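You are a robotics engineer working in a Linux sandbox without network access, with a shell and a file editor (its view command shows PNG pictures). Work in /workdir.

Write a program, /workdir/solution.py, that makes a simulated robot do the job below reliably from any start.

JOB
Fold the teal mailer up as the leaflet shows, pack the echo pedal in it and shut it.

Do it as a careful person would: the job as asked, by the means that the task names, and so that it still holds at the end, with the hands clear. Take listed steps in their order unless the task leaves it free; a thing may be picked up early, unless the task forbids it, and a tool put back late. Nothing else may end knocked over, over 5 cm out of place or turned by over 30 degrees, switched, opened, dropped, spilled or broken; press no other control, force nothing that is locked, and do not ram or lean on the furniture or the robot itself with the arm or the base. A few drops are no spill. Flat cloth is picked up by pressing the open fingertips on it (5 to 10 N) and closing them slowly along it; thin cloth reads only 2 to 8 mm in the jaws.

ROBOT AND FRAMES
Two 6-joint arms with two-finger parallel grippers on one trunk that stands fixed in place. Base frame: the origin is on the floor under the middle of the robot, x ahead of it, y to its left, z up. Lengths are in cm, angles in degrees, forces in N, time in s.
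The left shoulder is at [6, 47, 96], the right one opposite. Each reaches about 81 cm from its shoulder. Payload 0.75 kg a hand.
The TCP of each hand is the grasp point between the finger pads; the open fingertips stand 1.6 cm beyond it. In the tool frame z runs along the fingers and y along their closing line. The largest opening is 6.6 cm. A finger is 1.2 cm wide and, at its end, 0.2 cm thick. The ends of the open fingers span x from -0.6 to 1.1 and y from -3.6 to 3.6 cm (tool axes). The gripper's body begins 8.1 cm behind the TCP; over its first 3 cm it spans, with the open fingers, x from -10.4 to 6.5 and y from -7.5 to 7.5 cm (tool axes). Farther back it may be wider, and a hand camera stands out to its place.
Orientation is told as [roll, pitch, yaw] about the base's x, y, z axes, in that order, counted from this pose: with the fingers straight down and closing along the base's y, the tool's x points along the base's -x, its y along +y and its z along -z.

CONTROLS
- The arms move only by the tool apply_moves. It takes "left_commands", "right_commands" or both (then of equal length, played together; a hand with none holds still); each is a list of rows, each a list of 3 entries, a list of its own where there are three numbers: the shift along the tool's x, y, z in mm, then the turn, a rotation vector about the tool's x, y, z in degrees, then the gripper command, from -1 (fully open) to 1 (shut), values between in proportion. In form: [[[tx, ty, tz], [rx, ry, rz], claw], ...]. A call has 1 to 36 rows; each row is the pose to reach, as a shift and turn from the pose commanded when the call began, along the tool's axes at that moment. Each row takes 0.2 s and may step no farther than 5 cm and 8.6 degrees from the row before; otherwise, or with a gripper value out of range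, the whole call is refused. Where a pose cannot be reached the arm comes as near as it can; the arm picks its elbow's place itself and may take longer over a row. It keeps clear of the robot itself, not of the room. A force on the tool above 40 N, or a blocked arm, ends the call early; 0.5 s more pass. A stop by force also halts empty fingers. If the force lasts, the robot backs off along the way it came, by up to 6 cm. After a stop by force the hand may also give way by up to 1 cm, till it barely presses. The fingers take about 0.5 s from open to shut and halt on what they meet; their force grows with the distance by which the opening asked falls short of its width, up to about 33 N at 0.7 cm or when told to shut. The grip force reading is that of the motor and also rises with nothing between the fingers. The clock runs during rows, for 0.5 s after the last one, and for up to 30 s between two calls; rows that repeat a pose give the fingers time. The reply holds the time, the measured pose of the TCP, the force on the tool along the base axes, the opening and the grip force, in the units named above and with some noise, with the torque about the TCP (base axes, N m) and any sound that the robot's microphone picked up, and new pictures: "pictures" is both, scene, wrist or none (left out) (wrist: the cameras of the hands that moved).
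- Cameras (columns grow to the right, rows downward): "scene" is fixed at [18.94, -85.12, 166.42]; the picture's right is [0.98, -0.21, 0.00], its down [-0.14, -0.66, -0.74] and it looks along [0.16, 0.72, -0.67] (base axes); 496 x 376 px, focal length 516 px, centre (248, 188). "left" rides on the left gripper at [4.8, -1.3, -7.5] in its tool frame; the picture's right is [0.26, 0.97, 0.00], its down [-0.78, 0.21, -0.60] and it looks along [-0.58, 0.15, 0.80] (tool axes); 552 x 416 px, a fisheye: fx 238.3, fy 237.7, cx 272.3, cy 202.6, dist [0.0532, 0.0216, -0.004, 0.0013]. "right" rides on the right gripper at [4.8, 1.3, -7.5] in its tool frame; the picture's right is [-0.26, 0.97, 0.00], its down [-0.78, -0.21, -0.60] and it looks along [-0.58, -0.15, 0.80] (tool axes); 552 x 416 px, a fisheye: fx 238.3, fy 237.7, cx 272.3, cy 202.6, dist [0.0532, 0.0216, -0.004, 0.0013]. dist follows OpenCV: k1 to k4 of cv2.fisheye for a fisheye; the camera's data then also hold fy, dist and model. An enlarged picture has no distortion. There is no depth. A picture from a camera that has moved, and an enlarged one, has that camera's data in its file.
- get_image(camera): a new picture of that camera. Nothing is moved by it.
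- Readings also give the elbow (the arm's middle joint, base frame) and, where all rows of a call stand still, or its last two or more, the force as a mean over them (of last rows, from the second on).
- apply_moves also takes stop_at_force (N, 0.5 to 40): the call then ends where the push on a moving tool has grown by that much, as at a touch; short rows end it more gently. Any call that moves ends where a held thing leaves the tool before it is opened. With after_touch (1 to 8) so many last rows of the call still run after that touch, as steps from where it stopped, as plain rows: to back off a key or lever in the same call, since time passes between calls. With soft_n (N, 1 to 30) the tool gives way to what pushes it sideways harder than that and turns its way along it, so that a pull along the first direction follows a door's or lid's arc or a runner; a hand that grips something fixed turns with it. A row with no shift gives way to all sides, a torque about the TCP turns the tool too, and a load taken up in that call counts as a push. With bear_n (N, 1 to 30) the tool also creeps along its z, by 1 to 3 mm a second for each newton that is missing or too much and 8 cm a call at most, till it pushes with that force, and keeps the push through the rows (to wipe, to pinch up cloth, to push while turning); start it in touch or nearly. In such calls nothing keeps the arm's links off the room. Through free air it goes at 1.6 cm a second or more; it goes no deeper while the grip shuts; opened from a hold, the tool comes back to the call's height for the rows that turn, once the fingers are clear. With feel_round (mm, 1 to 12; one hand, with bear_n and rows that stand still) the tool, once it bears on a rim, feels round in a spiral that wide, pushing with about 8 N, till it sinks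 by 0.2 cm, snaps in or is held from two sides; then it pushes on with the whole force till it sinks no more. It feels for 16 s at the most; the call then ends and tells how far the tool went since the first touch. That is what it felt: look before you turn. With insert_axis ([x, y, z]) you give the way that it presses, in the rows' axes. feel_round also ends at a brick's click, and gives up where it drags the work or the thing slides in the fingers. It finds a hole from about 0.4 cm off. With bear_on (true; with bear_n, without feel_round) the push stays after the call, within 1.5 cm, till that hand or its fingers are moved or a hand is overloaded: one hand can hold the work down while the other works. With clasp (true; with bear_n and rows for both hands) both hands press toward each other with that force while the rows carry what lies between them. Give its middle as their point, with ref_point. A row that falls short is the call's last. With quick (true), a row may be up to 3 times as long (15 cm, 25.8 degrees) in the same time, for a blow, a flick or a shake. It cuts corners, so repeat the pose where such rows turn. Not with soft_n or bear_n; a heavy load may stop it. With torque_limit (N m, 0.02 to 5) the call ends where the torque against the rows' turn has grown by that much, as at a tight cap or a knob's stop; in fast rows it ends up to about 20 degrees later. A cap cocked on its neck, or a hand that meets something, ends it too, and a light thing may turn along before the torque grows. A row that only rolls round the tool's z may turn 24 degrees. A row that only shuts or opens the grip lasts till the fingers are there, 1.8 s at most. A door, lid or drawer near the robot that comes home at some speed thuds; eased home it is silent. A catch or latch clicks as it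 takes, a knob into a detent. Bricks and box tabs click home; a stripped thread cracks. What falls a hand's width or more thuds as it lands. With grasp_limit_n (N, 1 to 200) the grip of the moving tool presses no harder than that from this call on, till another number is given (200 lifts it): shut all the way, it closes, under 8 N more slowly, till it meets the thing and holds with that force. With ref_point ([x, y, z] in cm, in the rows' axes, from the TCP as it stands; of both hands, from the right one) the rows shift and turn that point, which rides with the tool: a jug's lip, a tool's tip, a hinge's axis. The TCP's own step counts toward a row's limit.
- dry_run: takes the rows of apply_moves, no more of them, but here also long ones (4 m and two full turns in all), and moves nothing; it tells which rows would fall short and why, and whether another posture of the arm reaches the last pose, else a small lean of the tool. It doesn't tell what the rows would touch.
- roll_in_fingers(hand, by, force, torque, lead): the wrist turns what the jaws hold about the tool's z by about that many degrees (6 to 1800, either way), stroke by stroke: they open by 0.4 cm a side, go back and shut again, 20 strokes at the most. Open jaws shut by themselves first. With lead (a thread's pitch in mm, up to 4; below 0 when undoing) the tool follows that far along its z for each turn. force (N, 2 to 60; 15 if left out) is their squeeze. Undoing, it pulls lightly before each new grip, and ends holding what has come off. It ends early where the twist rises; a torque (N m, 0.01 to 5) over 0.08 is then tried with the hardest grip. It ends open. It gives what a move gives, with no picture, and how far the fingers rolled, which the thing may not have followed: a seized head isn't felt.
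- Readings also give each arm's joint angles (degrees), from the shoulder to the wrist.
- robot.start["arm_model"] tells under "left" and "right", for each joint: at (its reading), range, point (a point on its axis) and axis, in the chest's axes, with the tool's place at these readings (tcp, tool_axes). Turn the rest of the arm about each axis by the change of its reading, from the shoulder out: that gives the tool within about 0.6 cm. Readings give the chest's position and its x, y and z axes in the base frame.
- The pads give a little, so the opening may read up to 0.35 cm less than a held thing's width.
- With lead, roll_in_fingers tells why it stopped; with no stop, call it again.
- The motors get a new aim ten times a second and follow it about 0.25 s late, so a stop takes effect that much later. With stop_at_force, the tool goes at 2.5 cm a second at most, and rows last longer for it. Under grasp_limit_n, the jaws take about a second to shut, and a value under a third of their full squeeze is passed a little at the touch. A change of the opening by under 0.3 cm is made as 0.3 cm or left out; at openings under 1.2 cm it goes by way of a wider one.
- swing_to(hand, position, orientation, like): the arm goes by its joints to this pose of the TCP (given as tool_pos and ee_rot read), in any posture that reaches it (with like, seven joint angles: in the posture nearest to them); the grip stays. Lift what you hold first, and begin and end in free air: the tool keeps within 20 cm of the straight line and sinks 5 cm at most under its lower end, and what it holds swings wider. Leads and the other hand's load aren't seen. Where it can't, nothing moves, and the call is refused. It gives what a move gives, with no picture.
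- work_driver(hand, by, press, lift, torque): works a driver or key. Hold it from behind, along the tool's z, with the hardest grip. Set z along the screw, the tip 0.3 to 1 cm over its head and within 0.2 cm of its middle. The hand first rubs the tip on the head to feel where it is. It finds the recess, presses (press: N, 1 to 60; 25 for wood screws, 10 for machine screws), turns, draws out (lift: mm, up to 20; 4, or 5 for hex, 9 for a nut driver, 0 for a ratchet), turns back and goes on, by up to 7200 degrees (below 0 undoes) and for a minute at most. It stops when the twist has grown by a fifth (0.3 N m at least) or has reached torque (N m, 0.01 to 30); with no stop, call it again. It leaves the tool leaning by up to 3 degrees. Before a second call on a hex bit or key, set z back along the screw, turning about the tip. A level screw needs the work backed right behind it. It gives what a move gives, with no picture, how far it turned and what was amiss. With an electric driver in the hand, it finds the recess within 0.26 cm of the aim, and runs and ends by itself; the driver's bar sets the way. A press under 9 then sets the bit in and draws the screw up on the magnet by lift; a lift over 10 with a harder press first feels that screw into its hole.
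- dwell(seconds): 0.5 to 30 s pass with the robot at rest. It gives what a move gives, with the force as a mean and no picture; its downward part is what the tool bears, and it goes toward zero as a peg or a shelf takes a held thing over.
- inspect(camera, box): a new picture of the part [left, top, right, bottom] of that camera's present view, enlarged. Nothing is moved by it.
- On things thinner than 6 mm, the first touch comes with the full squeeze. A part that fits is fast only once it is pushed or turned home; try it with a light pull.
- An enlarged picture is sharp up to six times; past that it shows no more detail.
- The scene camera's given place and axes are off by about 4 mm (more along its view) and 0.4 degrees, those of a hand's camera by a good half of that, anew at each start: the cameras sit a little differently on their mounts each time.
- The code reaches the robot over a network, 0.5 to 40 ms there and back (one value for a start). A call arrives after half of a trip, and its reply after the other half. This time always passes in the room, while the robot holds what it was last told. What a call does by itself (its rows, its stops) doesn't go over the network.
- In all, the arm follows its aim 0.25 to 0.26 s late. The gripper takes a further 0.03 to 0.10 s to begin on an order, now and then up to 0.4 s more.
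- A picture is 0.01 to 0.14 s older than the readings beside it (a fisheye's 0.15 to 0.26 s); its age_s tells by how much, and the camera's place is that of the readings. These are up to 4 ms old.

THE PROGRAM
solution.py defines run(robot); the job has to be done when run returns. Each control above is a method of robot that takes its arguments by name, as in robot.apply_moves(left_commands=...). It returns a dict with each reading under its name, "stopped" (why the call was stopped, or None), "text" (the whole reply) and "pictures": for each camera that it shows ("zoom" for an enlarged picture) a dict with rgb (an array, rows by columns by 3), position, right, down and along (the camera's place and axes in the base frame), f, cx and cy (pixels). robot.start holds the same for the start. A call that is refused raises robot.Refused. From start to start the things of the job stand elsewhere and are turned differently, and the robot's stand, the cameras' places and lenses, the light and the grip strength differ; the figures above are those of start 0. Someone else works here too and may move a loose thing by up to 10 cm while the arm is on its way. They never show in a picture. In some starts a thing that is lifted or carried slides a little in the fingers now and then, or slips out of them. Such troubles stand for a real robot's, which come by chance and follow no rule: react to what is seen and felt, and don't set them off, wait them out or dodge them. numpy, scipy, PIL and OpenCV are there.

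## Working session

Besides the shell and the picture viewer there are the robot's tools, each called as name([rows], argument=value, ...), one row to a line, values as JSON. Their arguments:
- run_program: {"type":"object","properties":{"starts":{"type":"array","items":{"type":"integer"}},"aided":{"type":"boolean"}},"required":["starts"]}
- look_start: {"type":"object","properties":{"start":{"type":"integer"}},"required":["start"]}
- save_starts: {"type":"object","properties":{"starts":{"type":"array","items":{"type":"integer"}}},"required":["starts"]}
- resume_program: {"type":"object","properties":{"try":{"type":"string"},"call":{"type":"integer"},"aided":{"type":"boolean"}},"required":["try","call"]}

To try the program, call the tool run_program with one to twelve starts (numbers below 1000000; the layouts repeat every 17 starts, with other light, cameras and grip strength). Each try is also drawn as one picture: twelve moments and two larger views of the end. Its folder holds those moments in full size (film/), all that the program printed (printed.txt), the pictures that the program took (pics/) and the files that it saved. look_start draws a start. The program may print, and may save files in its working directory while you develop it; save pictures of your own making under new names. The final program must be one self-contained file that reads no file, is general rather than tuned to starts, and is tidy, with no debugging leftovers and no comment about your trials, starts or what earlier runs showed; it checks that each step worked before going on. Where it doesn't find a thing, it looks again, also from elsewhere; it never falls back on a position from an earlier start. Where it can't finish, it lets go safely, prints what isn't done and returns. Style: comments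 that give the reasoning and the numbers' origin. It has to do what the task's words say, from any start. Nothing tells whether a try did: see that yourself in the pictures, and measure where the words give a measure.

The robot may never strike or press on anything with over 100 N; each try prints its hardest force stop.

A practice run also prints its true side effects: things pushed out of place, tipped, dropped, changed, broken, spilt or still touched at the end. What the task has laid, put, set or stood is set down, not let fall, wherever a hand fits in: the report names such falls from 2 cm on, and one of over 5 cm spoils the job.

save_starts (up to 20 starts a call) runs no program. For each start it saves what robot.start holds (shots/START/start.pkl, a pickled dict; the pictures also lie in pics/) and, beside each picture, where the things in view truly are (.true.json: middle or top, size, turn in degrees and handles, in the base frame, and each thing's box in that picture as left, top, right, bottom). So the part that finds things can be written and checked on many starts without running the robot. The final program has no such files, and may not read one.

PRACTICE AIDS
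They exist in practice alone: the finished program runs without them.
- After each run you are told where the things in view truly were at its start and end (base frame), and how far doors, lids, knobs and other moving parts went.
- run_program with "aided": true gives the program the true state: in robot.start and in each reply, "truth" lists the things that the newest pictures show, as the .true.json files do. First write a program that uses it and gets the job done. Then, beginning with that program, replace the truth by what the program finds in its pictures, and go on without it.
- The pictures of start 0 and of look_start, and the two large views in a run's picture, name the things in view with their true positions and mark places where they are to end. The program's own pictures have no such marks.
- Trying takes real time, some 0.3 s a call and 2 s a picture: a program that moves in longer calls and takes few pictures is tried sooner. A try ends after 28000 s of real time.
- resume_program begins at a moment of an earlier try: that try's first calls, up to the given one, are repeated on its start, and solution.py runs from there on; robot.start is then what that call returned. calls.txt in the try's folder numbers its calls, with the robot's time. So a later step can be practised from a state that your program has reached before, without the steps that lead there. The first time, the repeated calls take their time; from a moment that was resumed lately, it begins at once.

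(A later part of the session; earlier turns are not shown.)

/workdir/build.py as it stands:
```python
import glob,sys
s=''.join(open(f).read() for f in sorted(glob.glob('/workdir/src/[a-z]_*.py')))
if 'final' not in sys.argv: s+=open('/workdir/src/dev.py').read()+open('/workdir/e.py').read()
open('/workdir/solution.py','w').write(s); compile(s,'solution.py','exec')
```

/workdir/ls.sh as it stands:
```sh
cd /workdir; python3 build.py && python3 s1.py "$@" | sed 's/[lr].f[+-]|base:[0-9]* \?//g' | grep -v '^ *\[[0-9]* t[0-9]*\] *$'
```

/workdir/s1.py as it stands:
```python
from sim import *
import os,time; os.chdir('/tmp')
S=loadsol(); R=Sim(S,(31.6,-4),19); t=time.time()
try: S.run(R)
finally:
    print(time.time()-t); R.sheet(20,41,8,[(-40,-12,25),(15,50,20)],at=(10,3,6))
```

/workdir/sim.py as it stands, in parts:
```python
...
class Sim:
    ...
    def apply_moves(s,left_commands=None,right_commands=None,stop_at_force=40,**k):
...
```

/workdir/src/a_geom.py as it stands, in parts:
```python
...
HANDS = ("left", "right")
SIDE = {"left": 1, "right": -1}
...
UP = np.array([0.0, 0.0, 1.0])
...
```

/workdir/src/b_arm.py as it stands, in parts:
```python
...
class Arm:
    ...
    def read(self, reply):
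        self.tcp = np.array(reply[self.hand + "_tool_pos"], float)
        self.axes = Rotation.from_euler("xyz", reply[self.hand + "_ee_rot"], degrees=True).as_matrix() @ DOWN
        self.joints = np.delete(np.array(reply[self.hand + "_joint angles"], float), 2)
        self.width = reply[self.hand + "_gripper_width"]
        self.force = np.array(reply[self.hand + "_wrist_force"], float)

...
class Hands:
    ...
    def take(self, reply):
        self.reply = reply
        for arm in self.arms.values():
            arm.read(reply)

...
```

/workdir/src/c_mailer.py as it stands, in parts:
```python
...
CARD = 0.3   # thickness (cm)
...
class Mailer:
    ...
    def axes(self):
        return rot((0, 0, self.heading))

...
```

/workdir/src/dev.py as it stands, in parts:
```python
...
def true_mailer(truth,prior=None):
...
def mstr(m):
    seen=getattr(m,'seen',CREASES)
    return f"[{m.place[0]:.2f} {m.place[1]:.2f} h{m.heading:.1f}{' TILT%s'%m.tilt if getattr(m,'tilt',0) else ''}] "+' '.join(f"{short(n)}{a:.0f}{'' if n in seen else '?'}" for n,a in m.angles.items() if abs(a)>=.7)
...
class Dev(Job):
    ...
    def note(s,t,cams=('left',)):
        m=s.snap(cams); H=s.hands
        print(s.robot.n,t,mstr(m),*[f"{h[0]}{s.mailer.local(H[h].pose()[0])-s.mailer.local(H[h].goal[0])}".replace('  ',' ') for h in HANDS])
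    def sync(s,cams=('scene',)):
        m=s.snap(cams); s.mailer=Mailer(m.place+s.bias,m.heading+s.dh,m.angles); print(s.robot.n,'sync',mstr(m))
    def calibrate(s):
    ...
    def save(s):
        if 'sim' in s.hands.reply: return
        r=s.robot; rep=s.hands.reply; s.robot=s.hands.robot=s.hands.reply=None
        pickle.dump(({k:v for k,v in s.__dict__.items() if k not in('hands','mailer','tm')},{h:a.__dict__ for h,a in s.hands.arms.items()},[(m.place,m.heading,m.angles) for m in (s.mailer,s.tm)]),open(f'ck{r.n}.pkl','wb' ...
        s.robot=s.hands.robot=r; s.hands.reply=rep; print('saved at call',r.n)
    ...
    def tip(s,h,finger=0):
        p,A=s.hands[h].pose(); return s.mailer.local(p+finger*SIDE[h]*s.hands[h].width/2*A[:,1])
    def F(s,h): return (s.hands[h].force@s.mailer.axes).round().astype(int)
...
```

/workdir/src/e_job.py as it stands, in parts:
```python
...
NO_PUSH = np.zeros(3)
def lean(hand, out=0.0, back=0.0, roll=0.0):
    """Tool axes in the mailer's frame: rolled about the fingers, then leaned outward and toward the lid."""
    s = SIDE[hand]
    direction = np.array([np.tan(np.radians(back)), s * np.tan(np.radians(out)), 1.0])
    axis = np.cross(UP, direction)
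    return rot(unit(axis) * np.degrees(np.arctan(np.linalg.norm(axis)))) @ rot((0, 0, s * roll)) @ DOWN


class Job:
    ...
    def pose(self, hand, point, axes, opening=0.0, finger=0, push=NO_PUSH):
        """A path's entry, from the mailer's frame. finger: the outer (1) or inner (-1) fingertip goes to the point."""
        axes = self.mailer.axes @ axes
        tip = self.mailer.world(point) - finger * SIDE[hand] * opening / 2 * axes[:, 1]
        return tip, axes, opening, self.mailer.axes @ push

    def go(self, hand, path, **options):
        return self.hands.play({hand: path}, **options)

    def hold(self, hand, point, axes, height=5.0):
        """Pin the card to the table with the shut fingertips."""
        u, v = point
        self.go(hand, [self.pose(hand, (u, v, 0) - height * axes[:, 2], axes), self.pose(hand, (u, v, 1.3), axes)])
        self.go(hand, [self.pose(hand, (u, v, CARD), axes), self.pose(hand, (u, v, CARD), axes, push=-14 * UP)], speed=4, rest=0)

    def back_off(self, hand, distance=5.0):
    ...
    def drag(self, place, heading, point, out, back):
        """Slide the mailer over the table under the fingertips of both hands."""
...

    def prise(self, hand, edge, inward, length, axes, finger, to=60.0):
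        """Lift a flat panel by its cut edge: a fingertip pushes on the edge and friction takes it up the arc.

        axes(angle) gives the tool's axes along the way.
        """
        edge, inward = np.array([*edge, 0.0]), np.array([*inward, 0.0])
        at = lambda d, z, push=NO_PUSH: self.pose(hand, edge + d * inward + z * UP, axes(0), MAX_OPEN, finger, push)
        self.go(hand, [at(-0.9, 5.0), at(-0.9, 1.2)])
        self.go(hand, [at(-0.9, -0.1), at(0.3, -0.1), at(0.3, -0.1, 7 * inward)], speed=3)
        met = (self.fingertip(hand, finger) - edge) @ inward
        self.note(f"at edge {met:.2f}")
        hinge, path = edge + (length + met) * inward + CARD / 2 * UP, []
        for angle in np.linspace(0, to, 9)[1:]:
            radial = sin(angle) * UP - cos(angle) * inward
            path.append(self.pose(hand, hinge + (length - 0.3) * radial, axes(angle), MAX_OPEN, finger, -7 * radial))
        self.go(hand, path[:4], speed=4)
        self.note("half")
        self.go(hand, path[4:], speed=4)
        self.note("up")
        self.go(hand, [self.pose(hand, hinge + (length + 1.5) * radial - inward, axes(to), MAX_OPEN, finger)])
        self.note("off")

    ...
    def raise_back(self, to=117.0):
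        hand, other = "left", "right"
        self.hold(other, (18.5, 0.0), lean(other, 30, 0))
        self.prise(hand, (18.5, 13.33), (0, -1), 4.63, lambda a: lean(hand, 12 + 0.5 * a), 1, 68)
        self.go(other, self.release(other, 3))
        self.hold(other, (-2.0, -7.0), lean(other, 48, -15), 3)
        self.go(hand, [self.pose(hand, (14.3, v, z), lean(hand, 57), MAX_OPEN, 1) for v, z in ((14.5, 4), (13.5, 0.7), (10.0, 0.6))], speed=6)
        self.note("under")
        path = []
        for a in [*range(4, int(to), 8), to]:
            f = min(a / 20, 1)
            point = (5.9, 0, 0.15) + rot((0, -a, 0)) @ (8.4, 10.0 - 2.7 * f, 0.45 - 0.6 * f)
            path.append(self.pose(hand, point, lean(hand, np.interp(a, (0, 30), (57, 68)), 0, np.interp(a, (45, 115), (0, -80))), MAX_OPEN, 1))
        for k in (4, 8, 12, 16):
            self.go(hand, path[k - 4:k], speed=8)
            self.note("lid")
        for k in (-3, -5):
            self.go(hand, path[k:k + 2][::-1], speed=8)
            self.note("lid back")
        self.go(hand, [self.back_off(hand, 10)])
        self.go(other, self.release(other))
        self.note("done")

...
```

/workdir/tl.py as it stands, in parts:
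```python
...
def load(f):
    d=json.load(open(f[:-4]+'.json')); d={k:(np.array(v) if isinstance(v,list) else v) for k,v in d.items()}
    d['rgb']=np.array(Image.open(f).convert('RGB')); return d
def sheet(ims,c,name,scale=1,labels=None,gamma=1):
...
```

resume_program(try="011_start10", call=9, aided=true)

```text
start 10: the program ran to its end; ended at 73 s after 38 calls; force stops 0; side effects: pedal box is still touched; pedal box right inner is still touched; picture: runs/014_start10/film.png
truly, at the start (base frame, cm): teal mailer middle [31.6, -4.0, 74.1], turned -71.0 degrees; echo pedal middle [60.5, -25.0, 76.1], turned 32.0 degrees; teal mailer inside top [32.0, -3.9, 74.3], turned -71.0 degrees; teal mailer left back ear middle [35.7, 10.2, 74.1], turned to 0.0 degrees (shut 90.0, open 0.0); teal mailer left outer wall middle [27.5, 7.9, 74.1], turned to -0.0 degrees (shut 90.0, open 0.0); teal mailer left wall top middle [26.5, 10.8, 74.1], turned to 0.0 degrees (shut 90.0, open 0.0); teal mailer left inner wall middle [25.5, 13.7, 74.1], turned to 0.0 degrees (shut 90.0, open 0.0); teal mailer left lid wing middle [44.4, 11.8, 74.1], turned to 0.0 degrees (shut 90.0, open 0.0); teal mailer back wall middle [39.8, -1.2, 74.1], turned to -0.0 degrees (shut 90.0, open 0.0); teal mailer lid middle [47.8, 1.6, 74.1], turned to -0.0 degrees (shut 90.0, open 0.0); teal mailer left front ear middle [19.6, 4.7, 74.1], turned to -0.0 degrees (shut 90.0, open 0.0); teal mailer right inner wall middle [37.7, -21.7, 74.1], turned to 0.0 degrees (shut 90.0, open 0.0); teal mailer right wall top middle [36.7, -18.8, 74.1], turned to 0.0 degrees (shut 90.0, open 0.0); teal mailer front wall middle [23.4, -6.8, 74.1], turned to 0.0 degrees (shut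 90.0, open 0.0); teal mailer right outer wall middle [35.7, -15.9, 74.1], turned to -0.0 degrees (shut 90.0, open 0.0); teal mailer right front ear middle [27.5, -18.2, 74.1], turned to -0.0 degrees (shut 90.0, open 0.0)
truly, at the end (base frame, cm): teal mailer middle [30.7, -3.3, 77.6], turned -87.0 degrees; echo pedal middle [60.5, -25.0, 76.1], turned 32.0 degrees; teal mailer inside top [31.1, -3.2, 77.7], turned -87.0 degrees; teal mailer right outer wall middle [31.3, -15.8, 78.2], turned to -2.5 degrees (shut 90.0, open 0.0); teal mailer right front ear middle [22.8, -15.7, 79.2], turned to 0.0 degrees (shut 90.0, open 0.0); teal mailer right wall top middle [31.4, -18.9, 78.2], turned to -0.0 degrees (shut 90.0, open 0.0); teal mailer front wall middle [22.1, -3.6, 78.6], turned to 0.0 degrees (shut 90.0, open 0.0); teal mailer right inner wall middle [31.5, -21.9, 78.2], turned to -0.0 degrees (shut 90.0, open 0.0); teal mailer right back ear middle [39.7, -15.0, 77.3], turned to 0.0 degrees (shut 90.0, open 0.0); teal mailer back wall middle [39.3, -2.9, 76.6], turned to 0.0 degrees (shut 90.0, open 0.0); teal mailer left inner wall middle [29.8, 15.4, 76.6], turned to -0.0 degrees (shut 90.0, open 0.0); teal mailer left wall top middle [30.0, 12.4, 76.8], turned to -0.0 degrees (shut 90.0, open 0.0); teal mailer left outer wall middle [30.1, 9.3, 77.0], turned to 0.1 degrees (shut 90.0, open 0.0); teal mailer left back ear middle [38.6, 9.1, 76.0], turned to 0.0 degrees (shut 90.0, open 0.0); teal mailer right lid wing middle [48.4, -13.3, 76.3], turned to 0.1 degrees (shut 90.0, open 0.0); teal mailer left front ear middle [21.7, 8.5, 77.9], turned to 0.0 degrees (shut 90.0, open 0.0)
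truly, parts that move: teal mailer left back ear turns from 90 (shut) to 0 (open) degrees: 0 at the start, 0 to 0 on the way, 0 at the end; teal mailer left outer wall turns from 90 (shut) to 0 (open) degrees: -0 at the start, -0 to 0.1 on the way, 0.1 at the end; teal mailer left wall top turns from 90 (shut) to 0 (open) degrees: 0 at the start, 0 to 0 on the way, -0 at the end; teal mailer left inner wall turns from 90 (shut) to 0 (open) degrees: 0 at the start, 0 to 0 on the way, -0 at the end; teal mailer left lid wing turns from 90 (shut) to 0 (open) degrees: 0 at the start, 0 to 0.1 on the way, -0 at the end; teal mailer back wall turns from 90 (shut) to 0 (open) degrees: -0 at the start, -0 to -0 on the way, 0 at the end; teal mailer lid turns from 90 (shut) to 0 (open) degrees: -0 at the start, -0 to -0 on the way, 0 at the end; teal mailer left front ear turns from 90 (shut) to 0 (open) degrees: -0 at the start, -0 to 0.1 on the way, 0 at the end
15 sync [31.57 0.49 h2.1] 
saved at call 15
20 at edge 0.27 [31.56 0.39 h2.1]  l[0.2 0.03 0.27] r[ 0.15 -0.16 0.05]
22 half [31.53 0.20 h2.6]  l[-0.82 -0.43 -0.95] r[ 0.1 -0.2  0.04]
24 up [31.53 0.20 h2.6]  l[-0.6  0.01 -1.48] r[ 0.11 -0.2  0.04]
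26 off [31.53 0.20 h2.6]  l[-0.11 0.09 -0.61] r[ 0.11 -0.21 0.04]
31 under [31.53 0.24 h2.5]  l[ 0.09 0.15 -0.06] r[ 0.11 -0.11 0.19]
33 lid [31.53 0.24 h2.5]  l[-0.06 -0.02 -0.54] r[ 0.1 -0.1  0.19]
35 lid [31.52 0.24 h2.5]  l[-0.02 0.07 -0.37] r[ 0.11 -0.1  0.19]
37 lid [31.52 0.24 h2.5]  l[ 0.16 -0.01 -0.09] r[ 0.11 -0.1  0.19]
39 lid [31.52 0.24 h2.5]  l[0.18 0.07 0.07] r[ 0.11 -0.1  0.19]
41 lid back [31.52 0.24 h2.5]  l[-0.05 0.05 -0.07] r[ 0.11 -0.1  0.19]
43 lid back [31.53 0.24 h2.4]  l[-0.17 0.09 -0.4 ] r[ 0.11 -0.1  0.19]
46 done [30.70 -3.27 h2.6 TILT7] r.O-2 l[-0.09 0.04 -0.12] r[0.07 0.06 0.03]
47 sync [30.70 -3.27 h2.6 TILT7] r.O-2
saved at call 47
```

View /workdir/runs/014_start10/film.png

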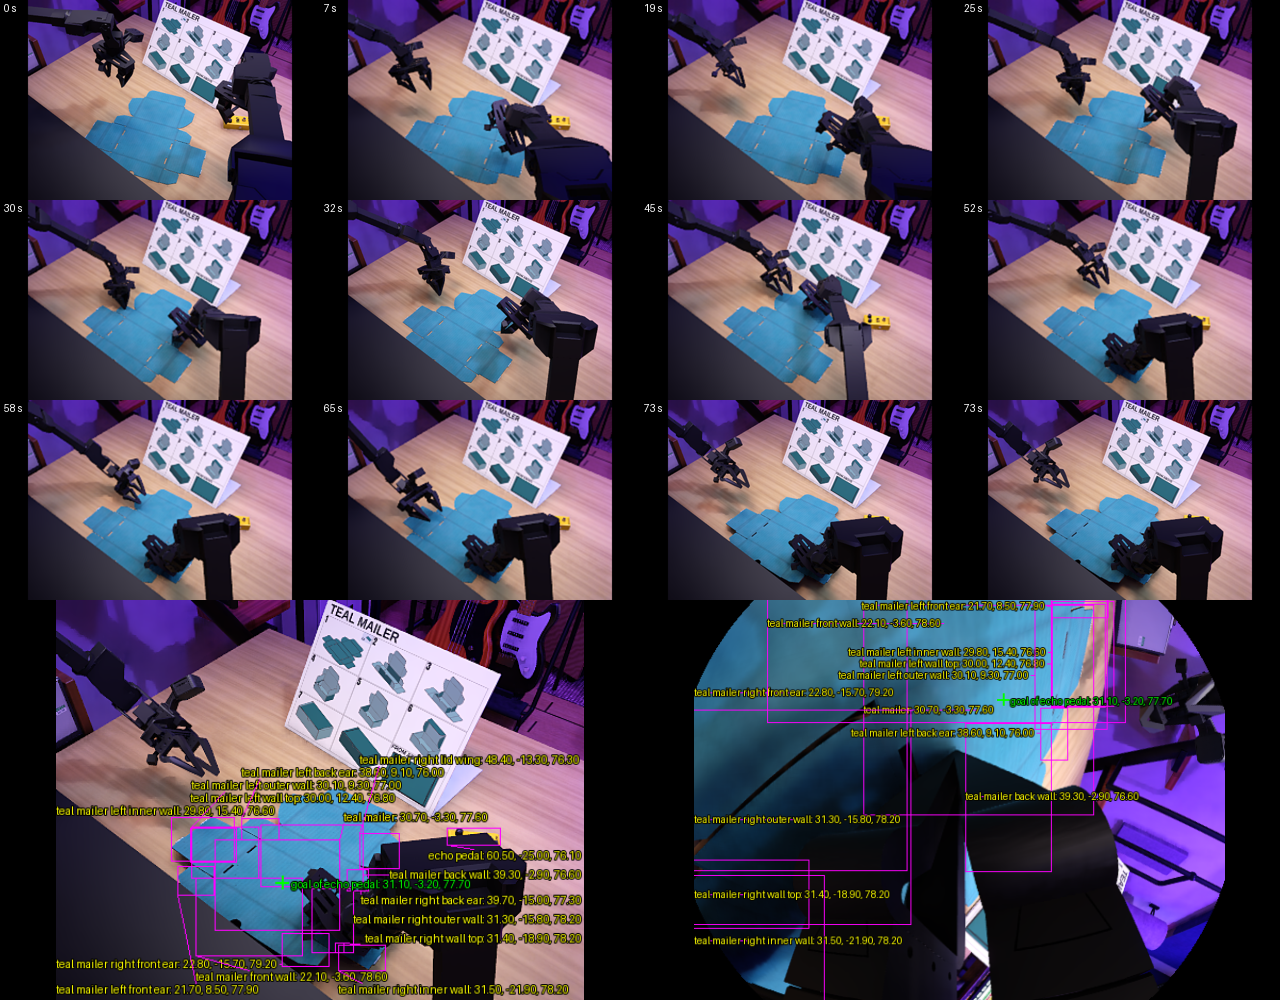

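```bash
cd /workdir && ls runs/014_start10 runs/014_start10/pics && cat runs/014_start10/calls.txt | cut -c1-150
```

```text
runs/014_start10:
calls.txt
ck15.pkl
ck47.pkl
film
film.png
log.pkl
pics
printed.txt
solution.py

runs/014_start10/pics:
013_left.json
013_left.png
013_right.json
013_right.png
021_scene.json
021_scene.png
027_left.json
027_left.png
029_left.json
029_left.png
032_left.json
032_left.png
034_left.json
034_left.png
040_left.json
040_left.png
043_left.json
043_left.png
045_left.json
045_left.png
047_left.json
047_left.png
050_left.json
050_left.png
052_left.json
052_left.png
054_left.json
054_left.png
058_left.json
058_left.png
059_scene.json
059_scene.png
1 1.4 s swing_to
2 2.5 s swing_to
3 4.1 s apply_moves
4 6.8 s apply_moves
5 10.4 s apply_moves
6 13.2 s apply_moves
7 15.8 s apply_moves
8 19.4 s apply_moves
9 22.3 s apply_moves
10 24.5 s apply_moves
11 26.2 s apply_moves
12 27.4 s apply_moves
13 29.6 s apply_moves
14 31.6 s apply_moves
15 31.6 s get_image
16 34.3 s apply_moves
17 36.1 s apply_moves
18 38.2 s apply_moves
19 40.5 s apply_moves
20 40.6 s get_image
21 43.1 s apply_moves
22 43.1 s get_image
23 44.9 s apply_moves
24 44.9 s get_image
25 46.2 s apply_moves
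26 46.3 s get_image
27 48.4 s apply_moves
28 51.8 s apply_moves
29 53.5 s apply_moves
30 56.6 s apply_moves
31 56.6 s get_image
32 58.4 s apply_moves
33 58.4 s get_image
34 60.5 s apply_moves
35 60.6 s get_image
36 63.1 s apply_moves
37 63.1 s get_image
38 65.1 s apply_moves
39 65.1 s get_image
40 66.6 s apply_moves
41 66.6 s get_image
42 68.4 s apply_moves
43 68.4 s get_image
44 70.3 s apply_moves
45 72.7 s apply_moves
46 72.7 s get_image
47 72.7 s get_image
```

```bash
cd /workdir && ls runs/014_start10/film; python3 -c "
from tl import *
r='runs/014_start10'
import pickle
log=pickle.load(open(r+'/log.pkl','rb'))
for i,(n,a,rep) in enumerate(log):
    if n=='apply_moves': print(i+9,[ (h[0],np.round(rep[h+'_tool_pos'],1),np.round(rep[h+'_wrist_force']),rep[h+'_gripper_width'],rep[h+'_gripper_force']) for h in ('left','right')])
print(log[-3][2]['text'][:1500])
f=sorted(glob.glob(r+'/film/*'))
sheet([r+'/pics/027_left.png',r+'/pics/029_left.png',r+'/pics/032_left.png',r+'/pics/058_left.png',r+'/pics/059_scene.png',f[-1]],3,'m1.png',gamma=.6)
" | sed 's/array//g'
```

```text
00_0s.png
01_7s.png
02_19s.png
03_25s.png
04_30s.png
05_32s.png
06_45s.png
07_52s.png
08_58s.png
09_65s.png
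10_73s.png
11_73s.png
10 [('l', ([36.4, 10.8, 84.8]), ([-0., -0.,  0.]), 0.0, 25.2), ('r', ([ 44.5, -13.1,  84.9]), ([-5., -4., -0.]), 0.0, 26.2)]
11 [('l', ([36.6, 10.9, 77.1]), ([ 2., -2., -0.]), 0.0, 25.5), ('r', ([ 44.6, -13. ,  77.4]), ([-1., -0., -1.]), 0.0, 25.9)]
12 [('l', ([36.5, 10.9, 76.2]), ([1., 2., 6.]), 0.0, 26.1), ('r', ([ 44.6, -13.1,  76.3]), ([2., 1., 4.]), 0.0, 25.5)]
13 [('l', ([41.1, 13.8, 76.2]), ([-1., -2.,  4.]), 0.0, 25.6), ('r', ([ 40.7, -11.4,  76.3]), ([7., 3., 4.]), 0.0, 25.7)]
14 [('l', ([41.5, 16.2, 82.2]), ([-1.,  2., -1.]), 0.0, 25.3), ('r', ([ 41.6, -14.1,  82.2]), ([ 2.,  2., -2.]), 0.0, 25.6)]
16 [('l', ([41.6, 16.2, 82.2]), ([-1.,  1., -0.]), 0.0, 25.8), ('r', ([50.7,  0.2, 76.7]), ([-9., -7.,  0.]), 0.0, 26.0)]
17 [('l', ([41.6, 16.2, 82.2]), ([0., 0., 0.]), 0.0, 25.7), ('r', ([50.8,  0.3, 76.3]), ([-8., -4., 14.]), 0.0, 25.3)]
18 [('l', ([50. , 13. , 77.4]), ([-7.,  5.,  0.]), 6.6, 0.1), ('r', ([50.8,  0.3, 76.3]), ([-6., -4., 14.]), 0.0, 25.6)]
19 [('l', ([50.2, 11.6, 76.6]), ([0., 7., 2.]), 6.6, 0.3), ('r', ([50.9,  0.2, 76.3]), ([-10.,  -8.,  15.]), 0.0, 25.0)]
21 [('l', ([49.5, 10.9, 79. ]), ([-0.,  0., -2.]), 6.6, 0.2), ('r', ([50.8,  0.2, 76.3]), ([-8., -7., 15.]), 0.0, 26.0)]
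23 [('l', ([50.1, 10.4, 80.7]), ([ 4., -1., -1.]), 6.6, 0.1), ('r', ([50.8,  0.2, 76.3]), ([-8., -7., 15.]), 0.0, 25.6)]
25 [('l', ([50.4, 12.2, 83.3]), ([ 7., -3., -1.]), 6.6, 0.0), ('r', ([50.8,  0.2, 76.3]), ([-7., -6., 16.]), 0.0, 25.7)]
27 [('l', ([50.4, 12.2, 83.3]), ([ 5., -3., -1.]), 6.6, 0.0), ('r', ([50.4, -1.4, 78.8]), ([-8., -5., -1.]), 0.0, 25.8)]
28 [('l', ([50.4, 12.2, 83.3]), ([ 3., -2., -1.]), 6.6, 0.0), ('r', ([31.4, -8. , 77.1]), ([ 0., -0.,  0.]), 0.0, 25.6)]
29 [('l', ([50.4, 12.2, 83.3]), ([ 3., -1., -1.]), 6.6, 0.0), ('r', ([31.4, -7.9, 76.1]), ([-1.,  0., 11.]), 0.0, 26.1)]
30 [('l', ([46.8, 11.2, 78.7]), ([ 2.,  1., -1.]), 6.6, 0.1), ('r', ([31.4, -7.9, 76.1]), ([-1., -2., 12.]), 0.0, 26.4)]
32 [('l', ([46. ,  9. , 81.7]), ([ 6., -2., -3.]), 6.6, 0.0), ('r', ([31.4, -7.9, 76.1]), ([-1., -2., 13.]), 0.0, 25.9)]
34 [('l', ([41.9,  9. , 85.1]), ([ 3., -1., -3.]), 6.6, 0.1), ('r', ([31.4, -7.9, 76.1]), ([-0., -2., 14.]), 0.0, 26.3)]
36 [('l', ([35.9,  9. , 85.5]), ([ 1., -0., -1.]), 6.6, 0.0), ('r', ([31.4, -7.9, 76.1]), ([-1., -2., 13.]), 0.0, 26.1)]
38 [('l', ([32.4,  9.4, 84. ]), ([ 2., -1., -2.]), 6.6, 0.1), ('r', ([31.4, -7.9, 76.1]), ([-1., -2., 13.]), 0.0, 27.0)]
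40 [('l', ([34.2,  9.2, 85. ]), ([-2.,  1.,  1.]), 6.6, 0.1), ('r', ([31.4, -7.9, 76.1]), ([-1., -2., 13.]), 0.0, 26.2)]
42 [('l', ([37.1,  9. , 85.5]), ([-2.,  1., -0.]), 6.6, 0.1), ('r', ([31.4, -7.9, 76.1]), ([-1., -1., 12.]), 0.0, 26.6)]
44 [('l', ([36.6, 18.2, 89.6]), ([ 1., -2., -3.]), 6.6, 0.2), ('r', ([31.4, -7.9, 76.1]), ([-1., -1., 14.]), 0.0, 26.5)]
45 [('l', ([36.6, 18.2, 89.6]), ([ 0., -1., -1.]), 6.6, 0.1), ('r', ([ 30.5, -11.4,  80.2]), ([ 2.,  2., -2.]), 0.0, 26.9)]
t: 72.7
left_tool_pos: [36.65, 18.22, 89.6]
left_ee_rot: [-63.6, -37.4, -11.8]
left_wrist_force: [0.5, -0.6, -0.8]
left_torque: [0.24, -0.01, 0.1]
left_gripper_width: 6.6
left_gripper_force: 0.1
left_joint angles: [19.3, 19.0, 0.0, 130.2, 99.9, 60.0, -97.8]
left_elbow: [20.5, 41.88, 122.4]
right_tool_pos: [30.5, -11.39, 80.25]
right_ee_rot: [49.6, -10.9, -5.0]
right_wrist_force: [2.5, 2.4, -2.2]
right_torque: [0.0, 0.01, 0.01]
right_gripper_width: 0.0
right_gripper_force: 26.9
right_joint angles: [44.9, 24.8, 0.0, 133.0, 133.0, 32.9, -83.2]
right_elbow: [18.72, -34.31, 120.67]
right joints allow a turn about the tool's z of: [250.0, -90.0]
chest position: [0.0, 0.0, 96.01]
chest axes: [[1.0, 0.0, 0.0], [0.0, 1.0, 0.0], [0.0, 0.0, 1.0]]
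```

View /workdir/m1.png

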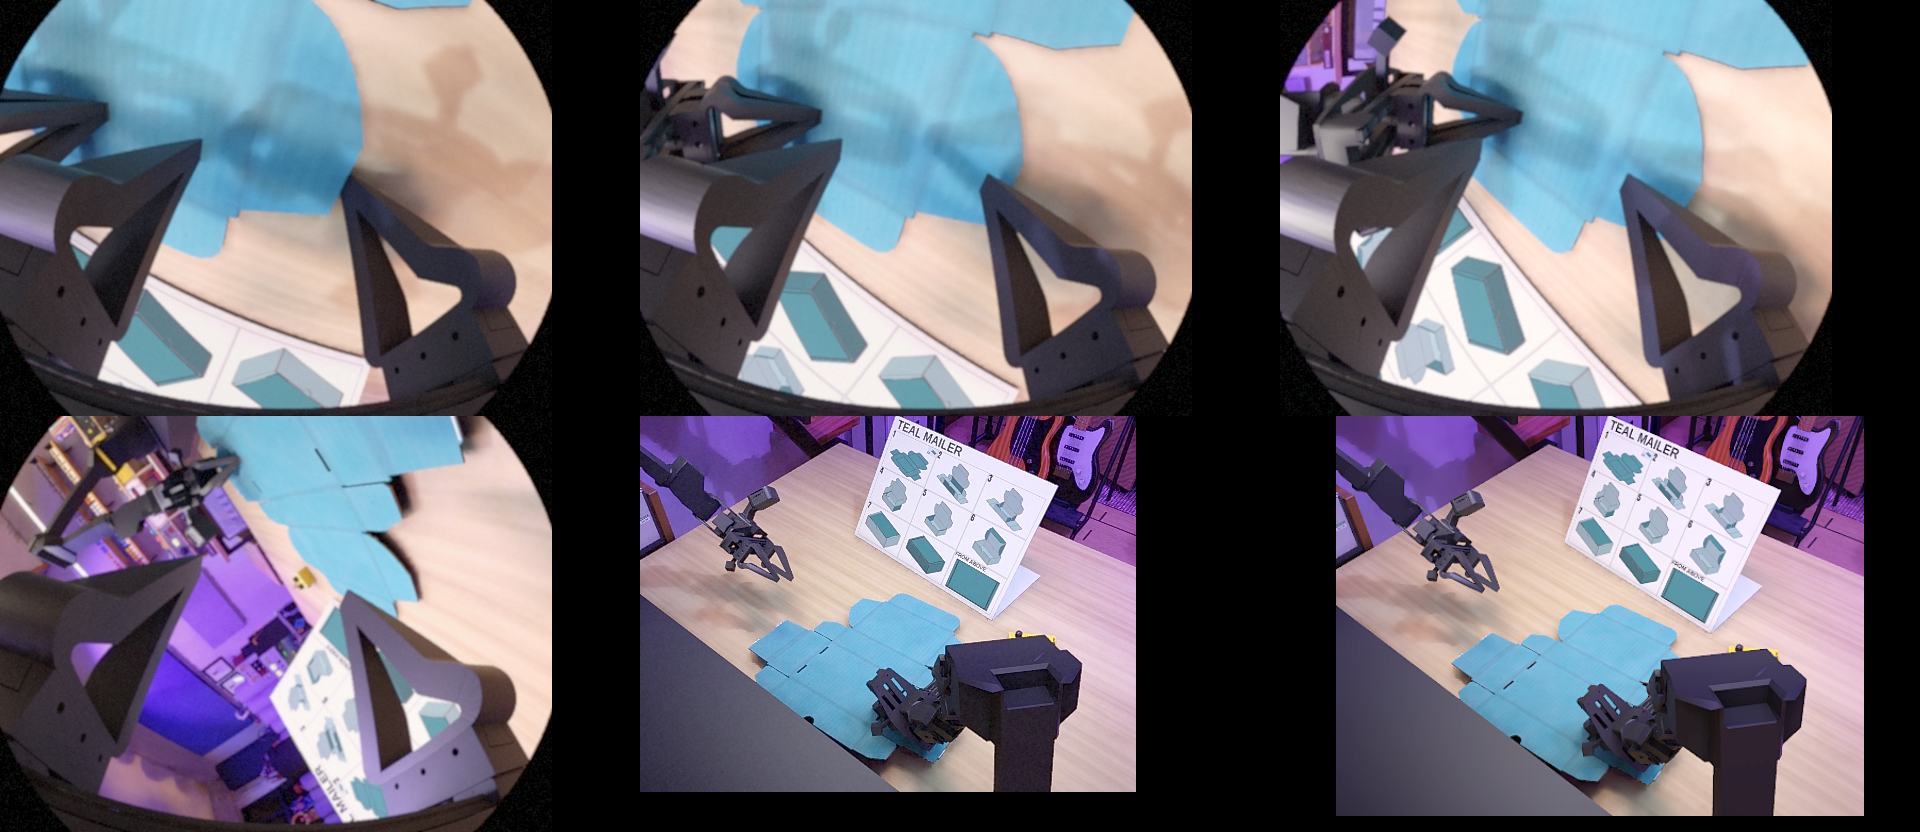

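```bash
cd /workdir && cat > e.py <<'EOF'
def steps(J):
    J.load('014_start10',47); r=J.robot; H=J.hands
    H['right'].read(r.start); H['left'].read(r.start)
    A=H['right'].axes
    r.inspect(camera='right',box=[170,90,330,210])
    def mv(d,g,n=3):
        rep=r.apply_moves(right_commands=[[(10*A.T@np.array(d)*(k+1)/n).tolist(),[0,0,0],g] for k in range(n)],pictures='wrist')
        H.take(rep); print(d,g,mstr(true_mailer(rep['truth'],J.tm)),[t['centre'] for t in rep['truth'] if t['name']=='teal mailer'],J.tip('right'),J.F('right'))
    mv([0,0,1.],1); mv([0,0,1.],1); mv([0,0,1.],1)
    r.inspect(camera='right',box=[170,90,330,210])
    r.inspect(camera='left',box=[190,10,290,85])
    mv([0,0,0.],.7); mv([0,0,0],0); mv([0,0,2.],0)
EOF
python3 build.py
```

```text
(no output)
```

resume_program(try="014_start10", call=44, aided=true)

```text
start 10: the program ran to its end; ended at 78 s after 9 calls; force stops 0; side effects: none; picture: runs/015_start10/film.png
truly, at the start (base frame, cm): teal mailer middle [31.6, -4.0, 74.1], turned -71.0 degrees; echo pedal middle [60.5, -25.0, 76.1], turned 32.0 degrees; teal mailer inside top [32.0, -3.9, 74.3], turned -71.0 degrees; teal mailer left back ear middle [35.7, 10.2, 74.1], turned to 0.0 degrees (shut 90.0, open 0.0); teal mailer left outer wall middle [27.5, 7.9, 74.1], turned to -0.0 degrees (shut 90.0, open 0.0); teal mailer left wall top middle [26.5, 10.8, 74.1], turned to 0.0 degrees (shut 90.0, open 0.0); teal mailer left inner wall middle [25.5, 13.7, 74.1], turned to 0.0 degrees (shut 90.0, open 0.0); teal mailer left lid wing middle [44.4, 11.8, 74.1], turned to 0.0 degrees (shut 90.0, open 0.0); teal mailer back wall middle [39.8, -1.2, 74.1], turned to -0.0 degrees (shut 90.0,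 open 0.0); teal mailer lid middle [47.8, 1.6, 74.1], turned to -0.0 degrees (shut 90.0, open 0.0); teal mailer left front ear middle [19.6, 4.7, 74.1], turned to -0.0 degrees (shut 90.0, open 0.0); teal mailer right inner wall middle [37.7, -21.7, 74.1], turned to 0.0 degrees (shut 90.0, open 0.0); teal mailer right wall top middle [36.7, -18.8, 74.1], turned to 0.0 degrees (shut 90.0, open 0.0); teal mailer front wall middle [23.4, -6.8, 74.1], turned to 0.0 degrees (shut 90.0, open 0.0); teal mailer right outer wall middle [35.7, -15.9, 74.1], turned to -0.0 degrees (shut 90.0, open 0.0); teal mailer right front ear middle [27.5, -18.2, 74.1], turned to -0.0 degrees (shut 90.0, open 0.0)
truly, at the end (base frame, cm): teal mailer middle [31.1, -0.6, 74.1], turned -87.0 degrees; echo pedal middle [60.5, -25.0, 76.1], turned 32.0 degrees; teal mailer inside top [31.5, -0.6, 74.3], turned -87.0 degrees; teal mailer right outer wall middle [31.8, -13.2, 74.2], turned to 0.1 degrees (shut 90.0, open 0.0); teal mailer right front ear middle [23.2, -13.1, 74.2], turned to 0.0 degrees (shut 90.0, open 0.0); teal mailer right wall top middle [31.9, -16.3, 74.2], turned to -0.0 degrees (shut 90.0, open 0.0); teal mailer front wall middle [22.5, -1.1, 74.2], turned to 0.1 degrees (shut 90.0, open 0.0); teal mailer right inner wall middle [32.1, -19.3, 74.2], turned to -0.0 degrees (shut 90.0, open 0.0); teal mailer right back ear middle [40.3, -12.2, 74.2], turned to 0.1 degrees (shut 90.0, open 0.0); teal mailer back wall middle [39.8, -0.2, 74.2], turned to 0.0 degrees (shut 90.0, open 0.0); teal mailer left inner wall middle [30.1, 18.1, 74.2], turned to 0.0 degrees (shut 90.0, open 0.0); teal mailer left wall top middle [30.3, 15.0, 74.2], turned to 0.0 degrees (shut 90.0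, open 0.0); teal mailer left back ear middle [39.0, 11.9, 74.2], turned to 0.2 degrees (shut 90.0, open 0.0); teal mailer left outer wall middle [30.4, 12.0, 74.2], turned to 0.1 degrees (shut 90.0, open 0.0); teal mailer right lid wing middle [48.9, -10.4, 74.2], turned to 0.1 degrees (shut 90.0, open 0.0); teal mailer left lid wing middle [47.8, 11.0, 74.2], turned to 0.1 degrees (shut 90.0, open 0.0)
truly, parts that move: teal mailer left back ear turns from 90 (shut) to 0 (open) degrees: 0 at the start, 0 to 0.2 on the way, 0.2 at the end; teal mailer left outer wall turns from 90 (shut) to 0 (open) degrees: -0 at the start, -0 to 0.1 on the way, 0.1 at the end; teal mailer left wall top turns from 90 (shut) to 0 (open) degrees: 0 at the start, 0 to 0 on the way, 0 at the end; teal mailer left inner wall turns from 90 (shut) to 0 (open) degrees: 0 at the start, 0 to 0 on the way, 0 at the end; teal mailer left lid wing turns from 90 (shut) to 0 (open) degrees: 0 at the start, 0 to 0.1 on the way, 0.1 at the end; teal mailer back wall turns from 90 (shut) to 0 (open) degrees: -0 at the start, -0 to -0 on the way, 0 at the end; teal mailer lid turns from 90 (shut) to 0 (open) degrees: -0 at the start, -0 to -0 on the way, 0 at the end; teal mailer left front ear turns from 90 (shut) to 0 (open) degrees: -0 at the start, -0 to 0.1 on the way, 0 at the end
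[0, 0, 1.0] 1 [31.38 0.09 h2.6]  [[31.4, 0.1, 74.1]] [-1.06 -3.52  0.47] [5 6 0]
[0, 0, 1.0] 1 [31.11 -0.38 h2.7]  [[31.1, -0.4, 74.1]] [-1.34 -3.97  0.55] [ 4  5 -5]
[0, 0, 1.0] 1 [31.08 -0.40 h2.8]  [[31.1, -0.4, 74.2]] [-1.46 -4.25  0.96] [ 4  3 -6]
[0, 0, 0.0] 0.7 [31.08 -0.40 h2.8]  [[31.1, -0.4, 74.1]] [-1.48 -4.21  1.01] [ 4  3 -6]
[0, 0, 0] 0 [31.10 -0.60 h2.9]  [[31.1, -0.6, 74.1]] [-1.46 -3.86  1.78] [ 2  2 -1]
[0, 0, 2.0] 0 [31.11 -0.61 h3.0]  [[31.1, -0.6, 74.1]] [-1.55 -4.08  2.84] [ 3  3 -7]
```

```bash
cd /workdir && ls runs/015_start10/pics | grep png | tail -12; python3 -c "
from tl import *
f=sorted(glob.glob('runs/015_start10/pics/*zoom*.png'))
sheet(f,3,'m1.png',gamma=.6)
"
```

```text
059_zoom.png
060_right.png
061_right.png
063_right.png
064_zoom.png
065_zoom.png
066_right.png
067_right.png
068_right.png
```

View /workdir/m1.png

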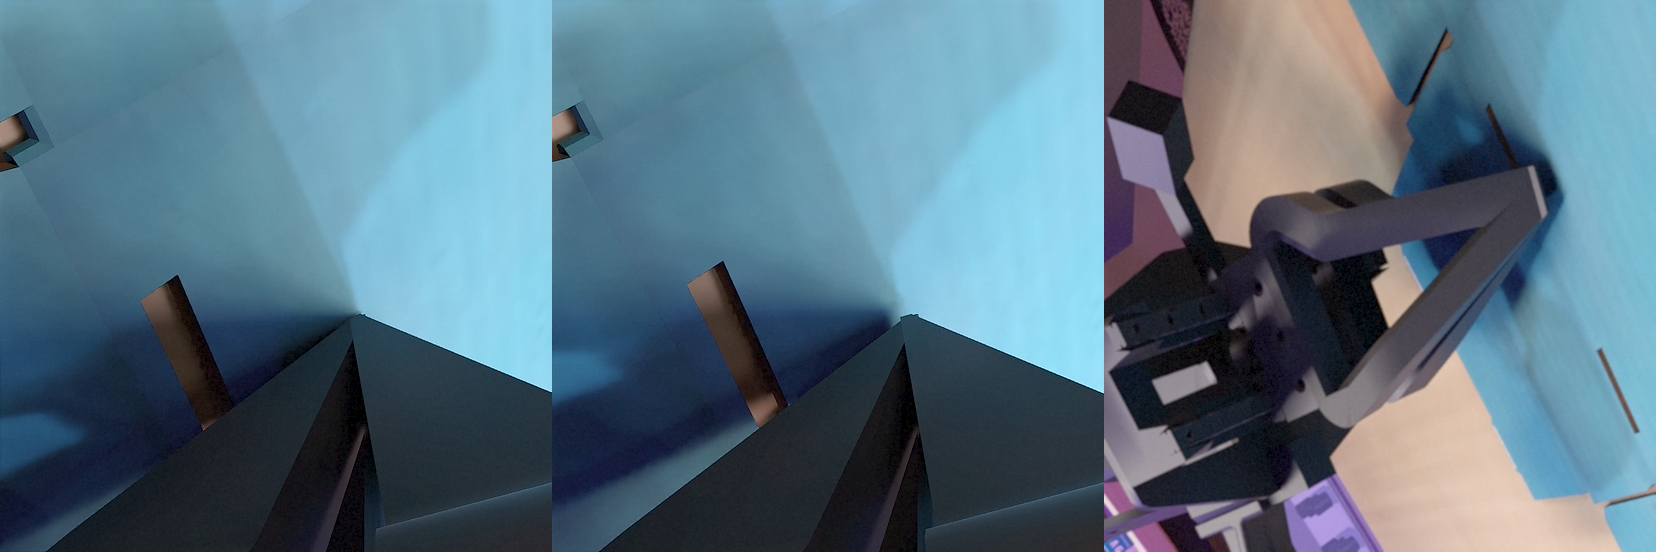

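```bash
cd /workdir
sed -n '/^def steps/,$p' runs/013*/solution.py; cat runs/013*/printed.txt | cut -c1-200 | head -60
```

```text
def steps(J):
    J.load('011_start10',48); h='left'; H=J.hands
    J.hold('right',(0,-3),lean('right',10,5))
    for out in (12,22,32):
        A=lean(h,out,5); at=lambda v,z: J.pose(h,(0,v,z),A,4.,1)
        J.go(h,[at(22,4)])
        for depth,inter in ((-.1,.8),(-.1,1.4),(-.1,2.),(-.4,1.4),(-.4,2.)):
            J.go(h,[at(22.1,1.5)]); J.go(h,[at(22.1,depth)],speed=3); o=[J.tip(h,1),J.F(h)]
            ok=J.go(h,[at(21.33-inter,depth)],speed=3); o+=[J.tip(h,1),J.F(h)]
            if not ok: return
            J.go(h,[at(21.33-inter,1.2)],speed=2); o+=[J.tip(h,1),J.F(h)]
            print(out,depth,inter,*o,J.tip('right')[1].round(2),'CAUGHT' if o[-2][1]>21.33-inter*.5 else '')
            J.go(h,[at(22.1,1.5)],speed=5)
        J.sync(('left',))
12 -0.1 0.8 [-0.15 22.12  0.09] [-2  1  3] [ 0.06 21.19  0.1 ] [-4  9  5] [ 0.06 21.19  0.78] [ 2  4 -3] -3.25 CAUGHT
12 -0.1 1.4 [ 0.01 22.08  0.1 ] [-2  1  1] [ 0.26 21.1   0.09] [-3 14 13] [ 0.24 21.08  0.81] [-1  9 -1] -3.28 CAUGHT
12 -0.1 2.0 [-0.11 22.13  0.09] [-5  4  5] [ 0.29 20.95  0.1 ] [-8 19 11] [ 0.28 20.9   0.54] [ 2 11 -2] -3.39 CAUGHT
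12 -0.4 1.4 [-0.16 22.05  0.08] [-3  4 13] [ 0.18 20.91  0.08] [-6 15 14] [ 0.16 20.89  0.75] [ 2  7 -2] -3.4 CAUGHT
12 -0.4 2.0 [-0.07 22.05  0.09] [-5  4 11] [ 0.27 20.89  0.09] [-11  22  18] [ 0.24 20.87  0.44] [-1 14 -2] -3.45 CAUGHT
77 sync [36.92 0.10 h0.1] l.W1 l.I1
22 -0.1 0.8 [ 0.06 21.89  0.13] [-1 -1  0] [ 0.21 21.18  0.13] [-7 11  2] [ 0.06 21.12  0.92] [ 0  7 -1] -3.15 CAUGHT
22 -0.1 1.4 [-0.14 22.    0.1 ] [-2  1  5] [ 0.23 21.13  0.14] [-8 16 13] [ 0.2  21.08  0.63] [ 1 10 -1] -3.19 CAUGHT
  STOP 91 stopped in row 7 (left hand): the force on the tool passed its limit at 40 N (the readings are from after the 
```

```bash
cd /workdir && python3 - <<'EOF'
s=open('src/e_job.py').read()
s=s.replace('''        self.go(hand, [self.pose(hand, (u, v, 0) - height * axes[:, 2], axes), self.pose(hand, (u, v, 1.3), axes)])
        self.go(hand, [self.pose(hand, (u, v, CARD), axes), self.pose(hand, (u, v, CARD), axes, push=-14 * UP)], speed=4, rest=0)
''','''        at = lambda p, push=NO_PUSH: self.pose(hand, p, axes, 2.0, -np.sign(axes[2, 1]) * SIDE[hand], push)
        self.go(hand, [at((u, v, 0) - height * axes[:, 2]), at((u, v, 1.3))])
        self.go(hand, [at((u, v, CARD)), at((u, v, CARD), -force * UP)], speed=4, rest=0)
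''').replace('def hold(self, hand, point, axes, height=5.0)','def hold(self, hand, point, axes, height=5.0, force=14.0)')
s=s.replace('at(0.3, -0.1, 7 * inward)','at(0.3, -0.1, push * inward)').replace('finger, -7 * radial))','finger, -push * radial))').replace('finger, to=60.0):','finger, to=60.0, push=12.0):')
s=s.replace('''        self.go(hand, path[:4], speed=4)
        self.note("half")
        self.go(hand, path[4:], speed=4)
        self.note("up")
''','''        for k in (0, 2, 4, 6):
            self.go(hand, path[k:k + 2], speed=4)
            self.note("up")
''')
s=s.replace('self.hold(other, (-2.0, -7.0), lean(other, 48, -15), 3)','self.hold(other, (-2.0, -7.0), lean(other, 45, -15), 3, 10)')
open('src/e_job.py','w').write(s)
s=open('src/dev.py').read()
s=s.replace('''for h in HANDS])
    def sync''','''+f"F{s.F(h)}".replace('  ',' ') for h in HANDS])
    def sync''')
open('src/dev.py','w').write(s)
EOF
cat > e.py <<'EOF'
def steps(J):
    if 'sim' in J.hands.reply: J.calibrate(); J.drag((31.5,1),0,(8.6,12),25,10); J.sync()
    else: J.load('014_start10',15)
    J.raise_back(112); J.sync(); J.save()
EOF
sh ls.sh | tail -40
```

```text
   [5 t9] r.f+|right_back_ear:2 r.f-|right_back_ear:2 l.f+|left_back_ear:2 l.f-|left_back_ear:2
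   [6 t11] l.f+|left_back_ear:4 l.f-|left_back_ear:3 r.f+|right_back_ear:4 r.f-|right_back_ear:4
   [7 t13] l.f+|left_back_ear:1 l.f-|left_back_ear:1 r.f+|right_back_ear:3 r.f-|right_back_ear:3
7 sync [31.62 1.12 h0.4] 
   [9 t17] r.f-|lid:15 r LIMIT slack2 q[40. 70. 40. 30. 60. 30.]
   [10 t19] r.f-|lid:15
   [11 t22] r.f-|lid:20 l.f+|table:5 l.f+|left_wing:13
11 at edge 0.16 [31.66 1.01 h0.3] l.wg2 l[0.2 0.11 0.41]F[ 1 12 0] r[ 0.06 -0.16 0.01]F[-1 -3 18]
   [12 t23] r.f-|lid:18 l.f+|left_wing:12
12 up [31.66 0.88 h0.4] l.wg13 l[ 0.11 0.25 -0.25]F[ 1 11 2] r[ 0.09 -0.18 0.01]F[-1 -2 17]
   [13 t25] r.f-|lid:18 l.f+|left_wing:13
13 up [31.66 0.78 h0.4] l.wg22 l[ 0.02 0.44 -0.64]F[ 1 10 3] r[ 0.1 -0.19 0.01]F[ 0 -2 17]
   [14 t26] r.f-|lid:17 l.f+|left_wing:14
14 up [31.66 0.72 h0.4] l.wg28 l[ 0.06 0.96 -1.12]F[ 0 11 5] r[ 0.12 -0.21 0.01]F[ 0 -2 17]
   [15 t28] r.f-|lid:18 l.f+|left_wing:18
15 up [31.72 0.66 h0.1] l.wg33 l[ 0.31 1.6 -1.37]F[-1 12 7] r[ 0.2 -0.29 0.01]F[ 0 -3 17]
   [16 t29] r.f-|lid:17 l.f+|left_wing:13
16 off [31.71 0.66 h0.1] l.wg9 l[-0.01 0.01 -0.14]F[0 0 0] r[ 0.19 -0.28 0.01]F[ 0 0 15]
   [17 t31] r.f-|lid:15
   [20 t39] l.f+|left_wing:3
20 under [32.08 0.44 h-2.3] l.wg8 l[ 0.42 0.55 -0.06]F[1 3 0] r[ 0.14 -0.11 0.14]F[ 0 -1 11]
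   [21 t40] l.f+|left_wing:3
21 lid [32.20 0.36 h-3.1] l.wg9 l[ 0.02 -0.01 -0.08]F[0 0 0] r[ 0.15 -0.11 0.14]F[ 0 0 10]
22 lid [32.20 0.36 h-3.1] l.wg9 l[ 0.04 -0.  -0.03]F[0 0 0] r[ 0.13 -0.1  0.14]F[ 0 0 10]
23 lid [32.20 0.36 h-3.1] l.wg9 l[ 0.05 -0.01 -0. ]F[0 0 0] r[ 0.12 -0.1  0.14]F[ 0 0 10]
24 lid [32.20 0.36 h-3.1] l.wg9 l[ 0.05 -0.01 0.03]F[0 0 0] r[ 0.11 -0.09 0.14]F[ 0 0 10]
25 lid back [32.20 0.36 h-3.1] l.wg9 l[-0.06 0.01 -0.06]F[0 0 0] r[ 0.11 -0.09 0.14]F[ 0 0 10]
26 lid back [32.20 0.36 h-3.1] l.wg9 l[-0.05 0.  0.01]F[0 0 0] r[ 0.11 -0.09 0.14]F[ 0 0 10]
28 done [32.20 0.37 h-3.1] l.wg9 l[ 0.04 -0.07 -0.06]F[0 0 0] r[ 0.01 0.06 -0.08]F[0 0 0]
28 sync [32.20 0.37 h-3.1] l.wg9
20.86390972137451
```

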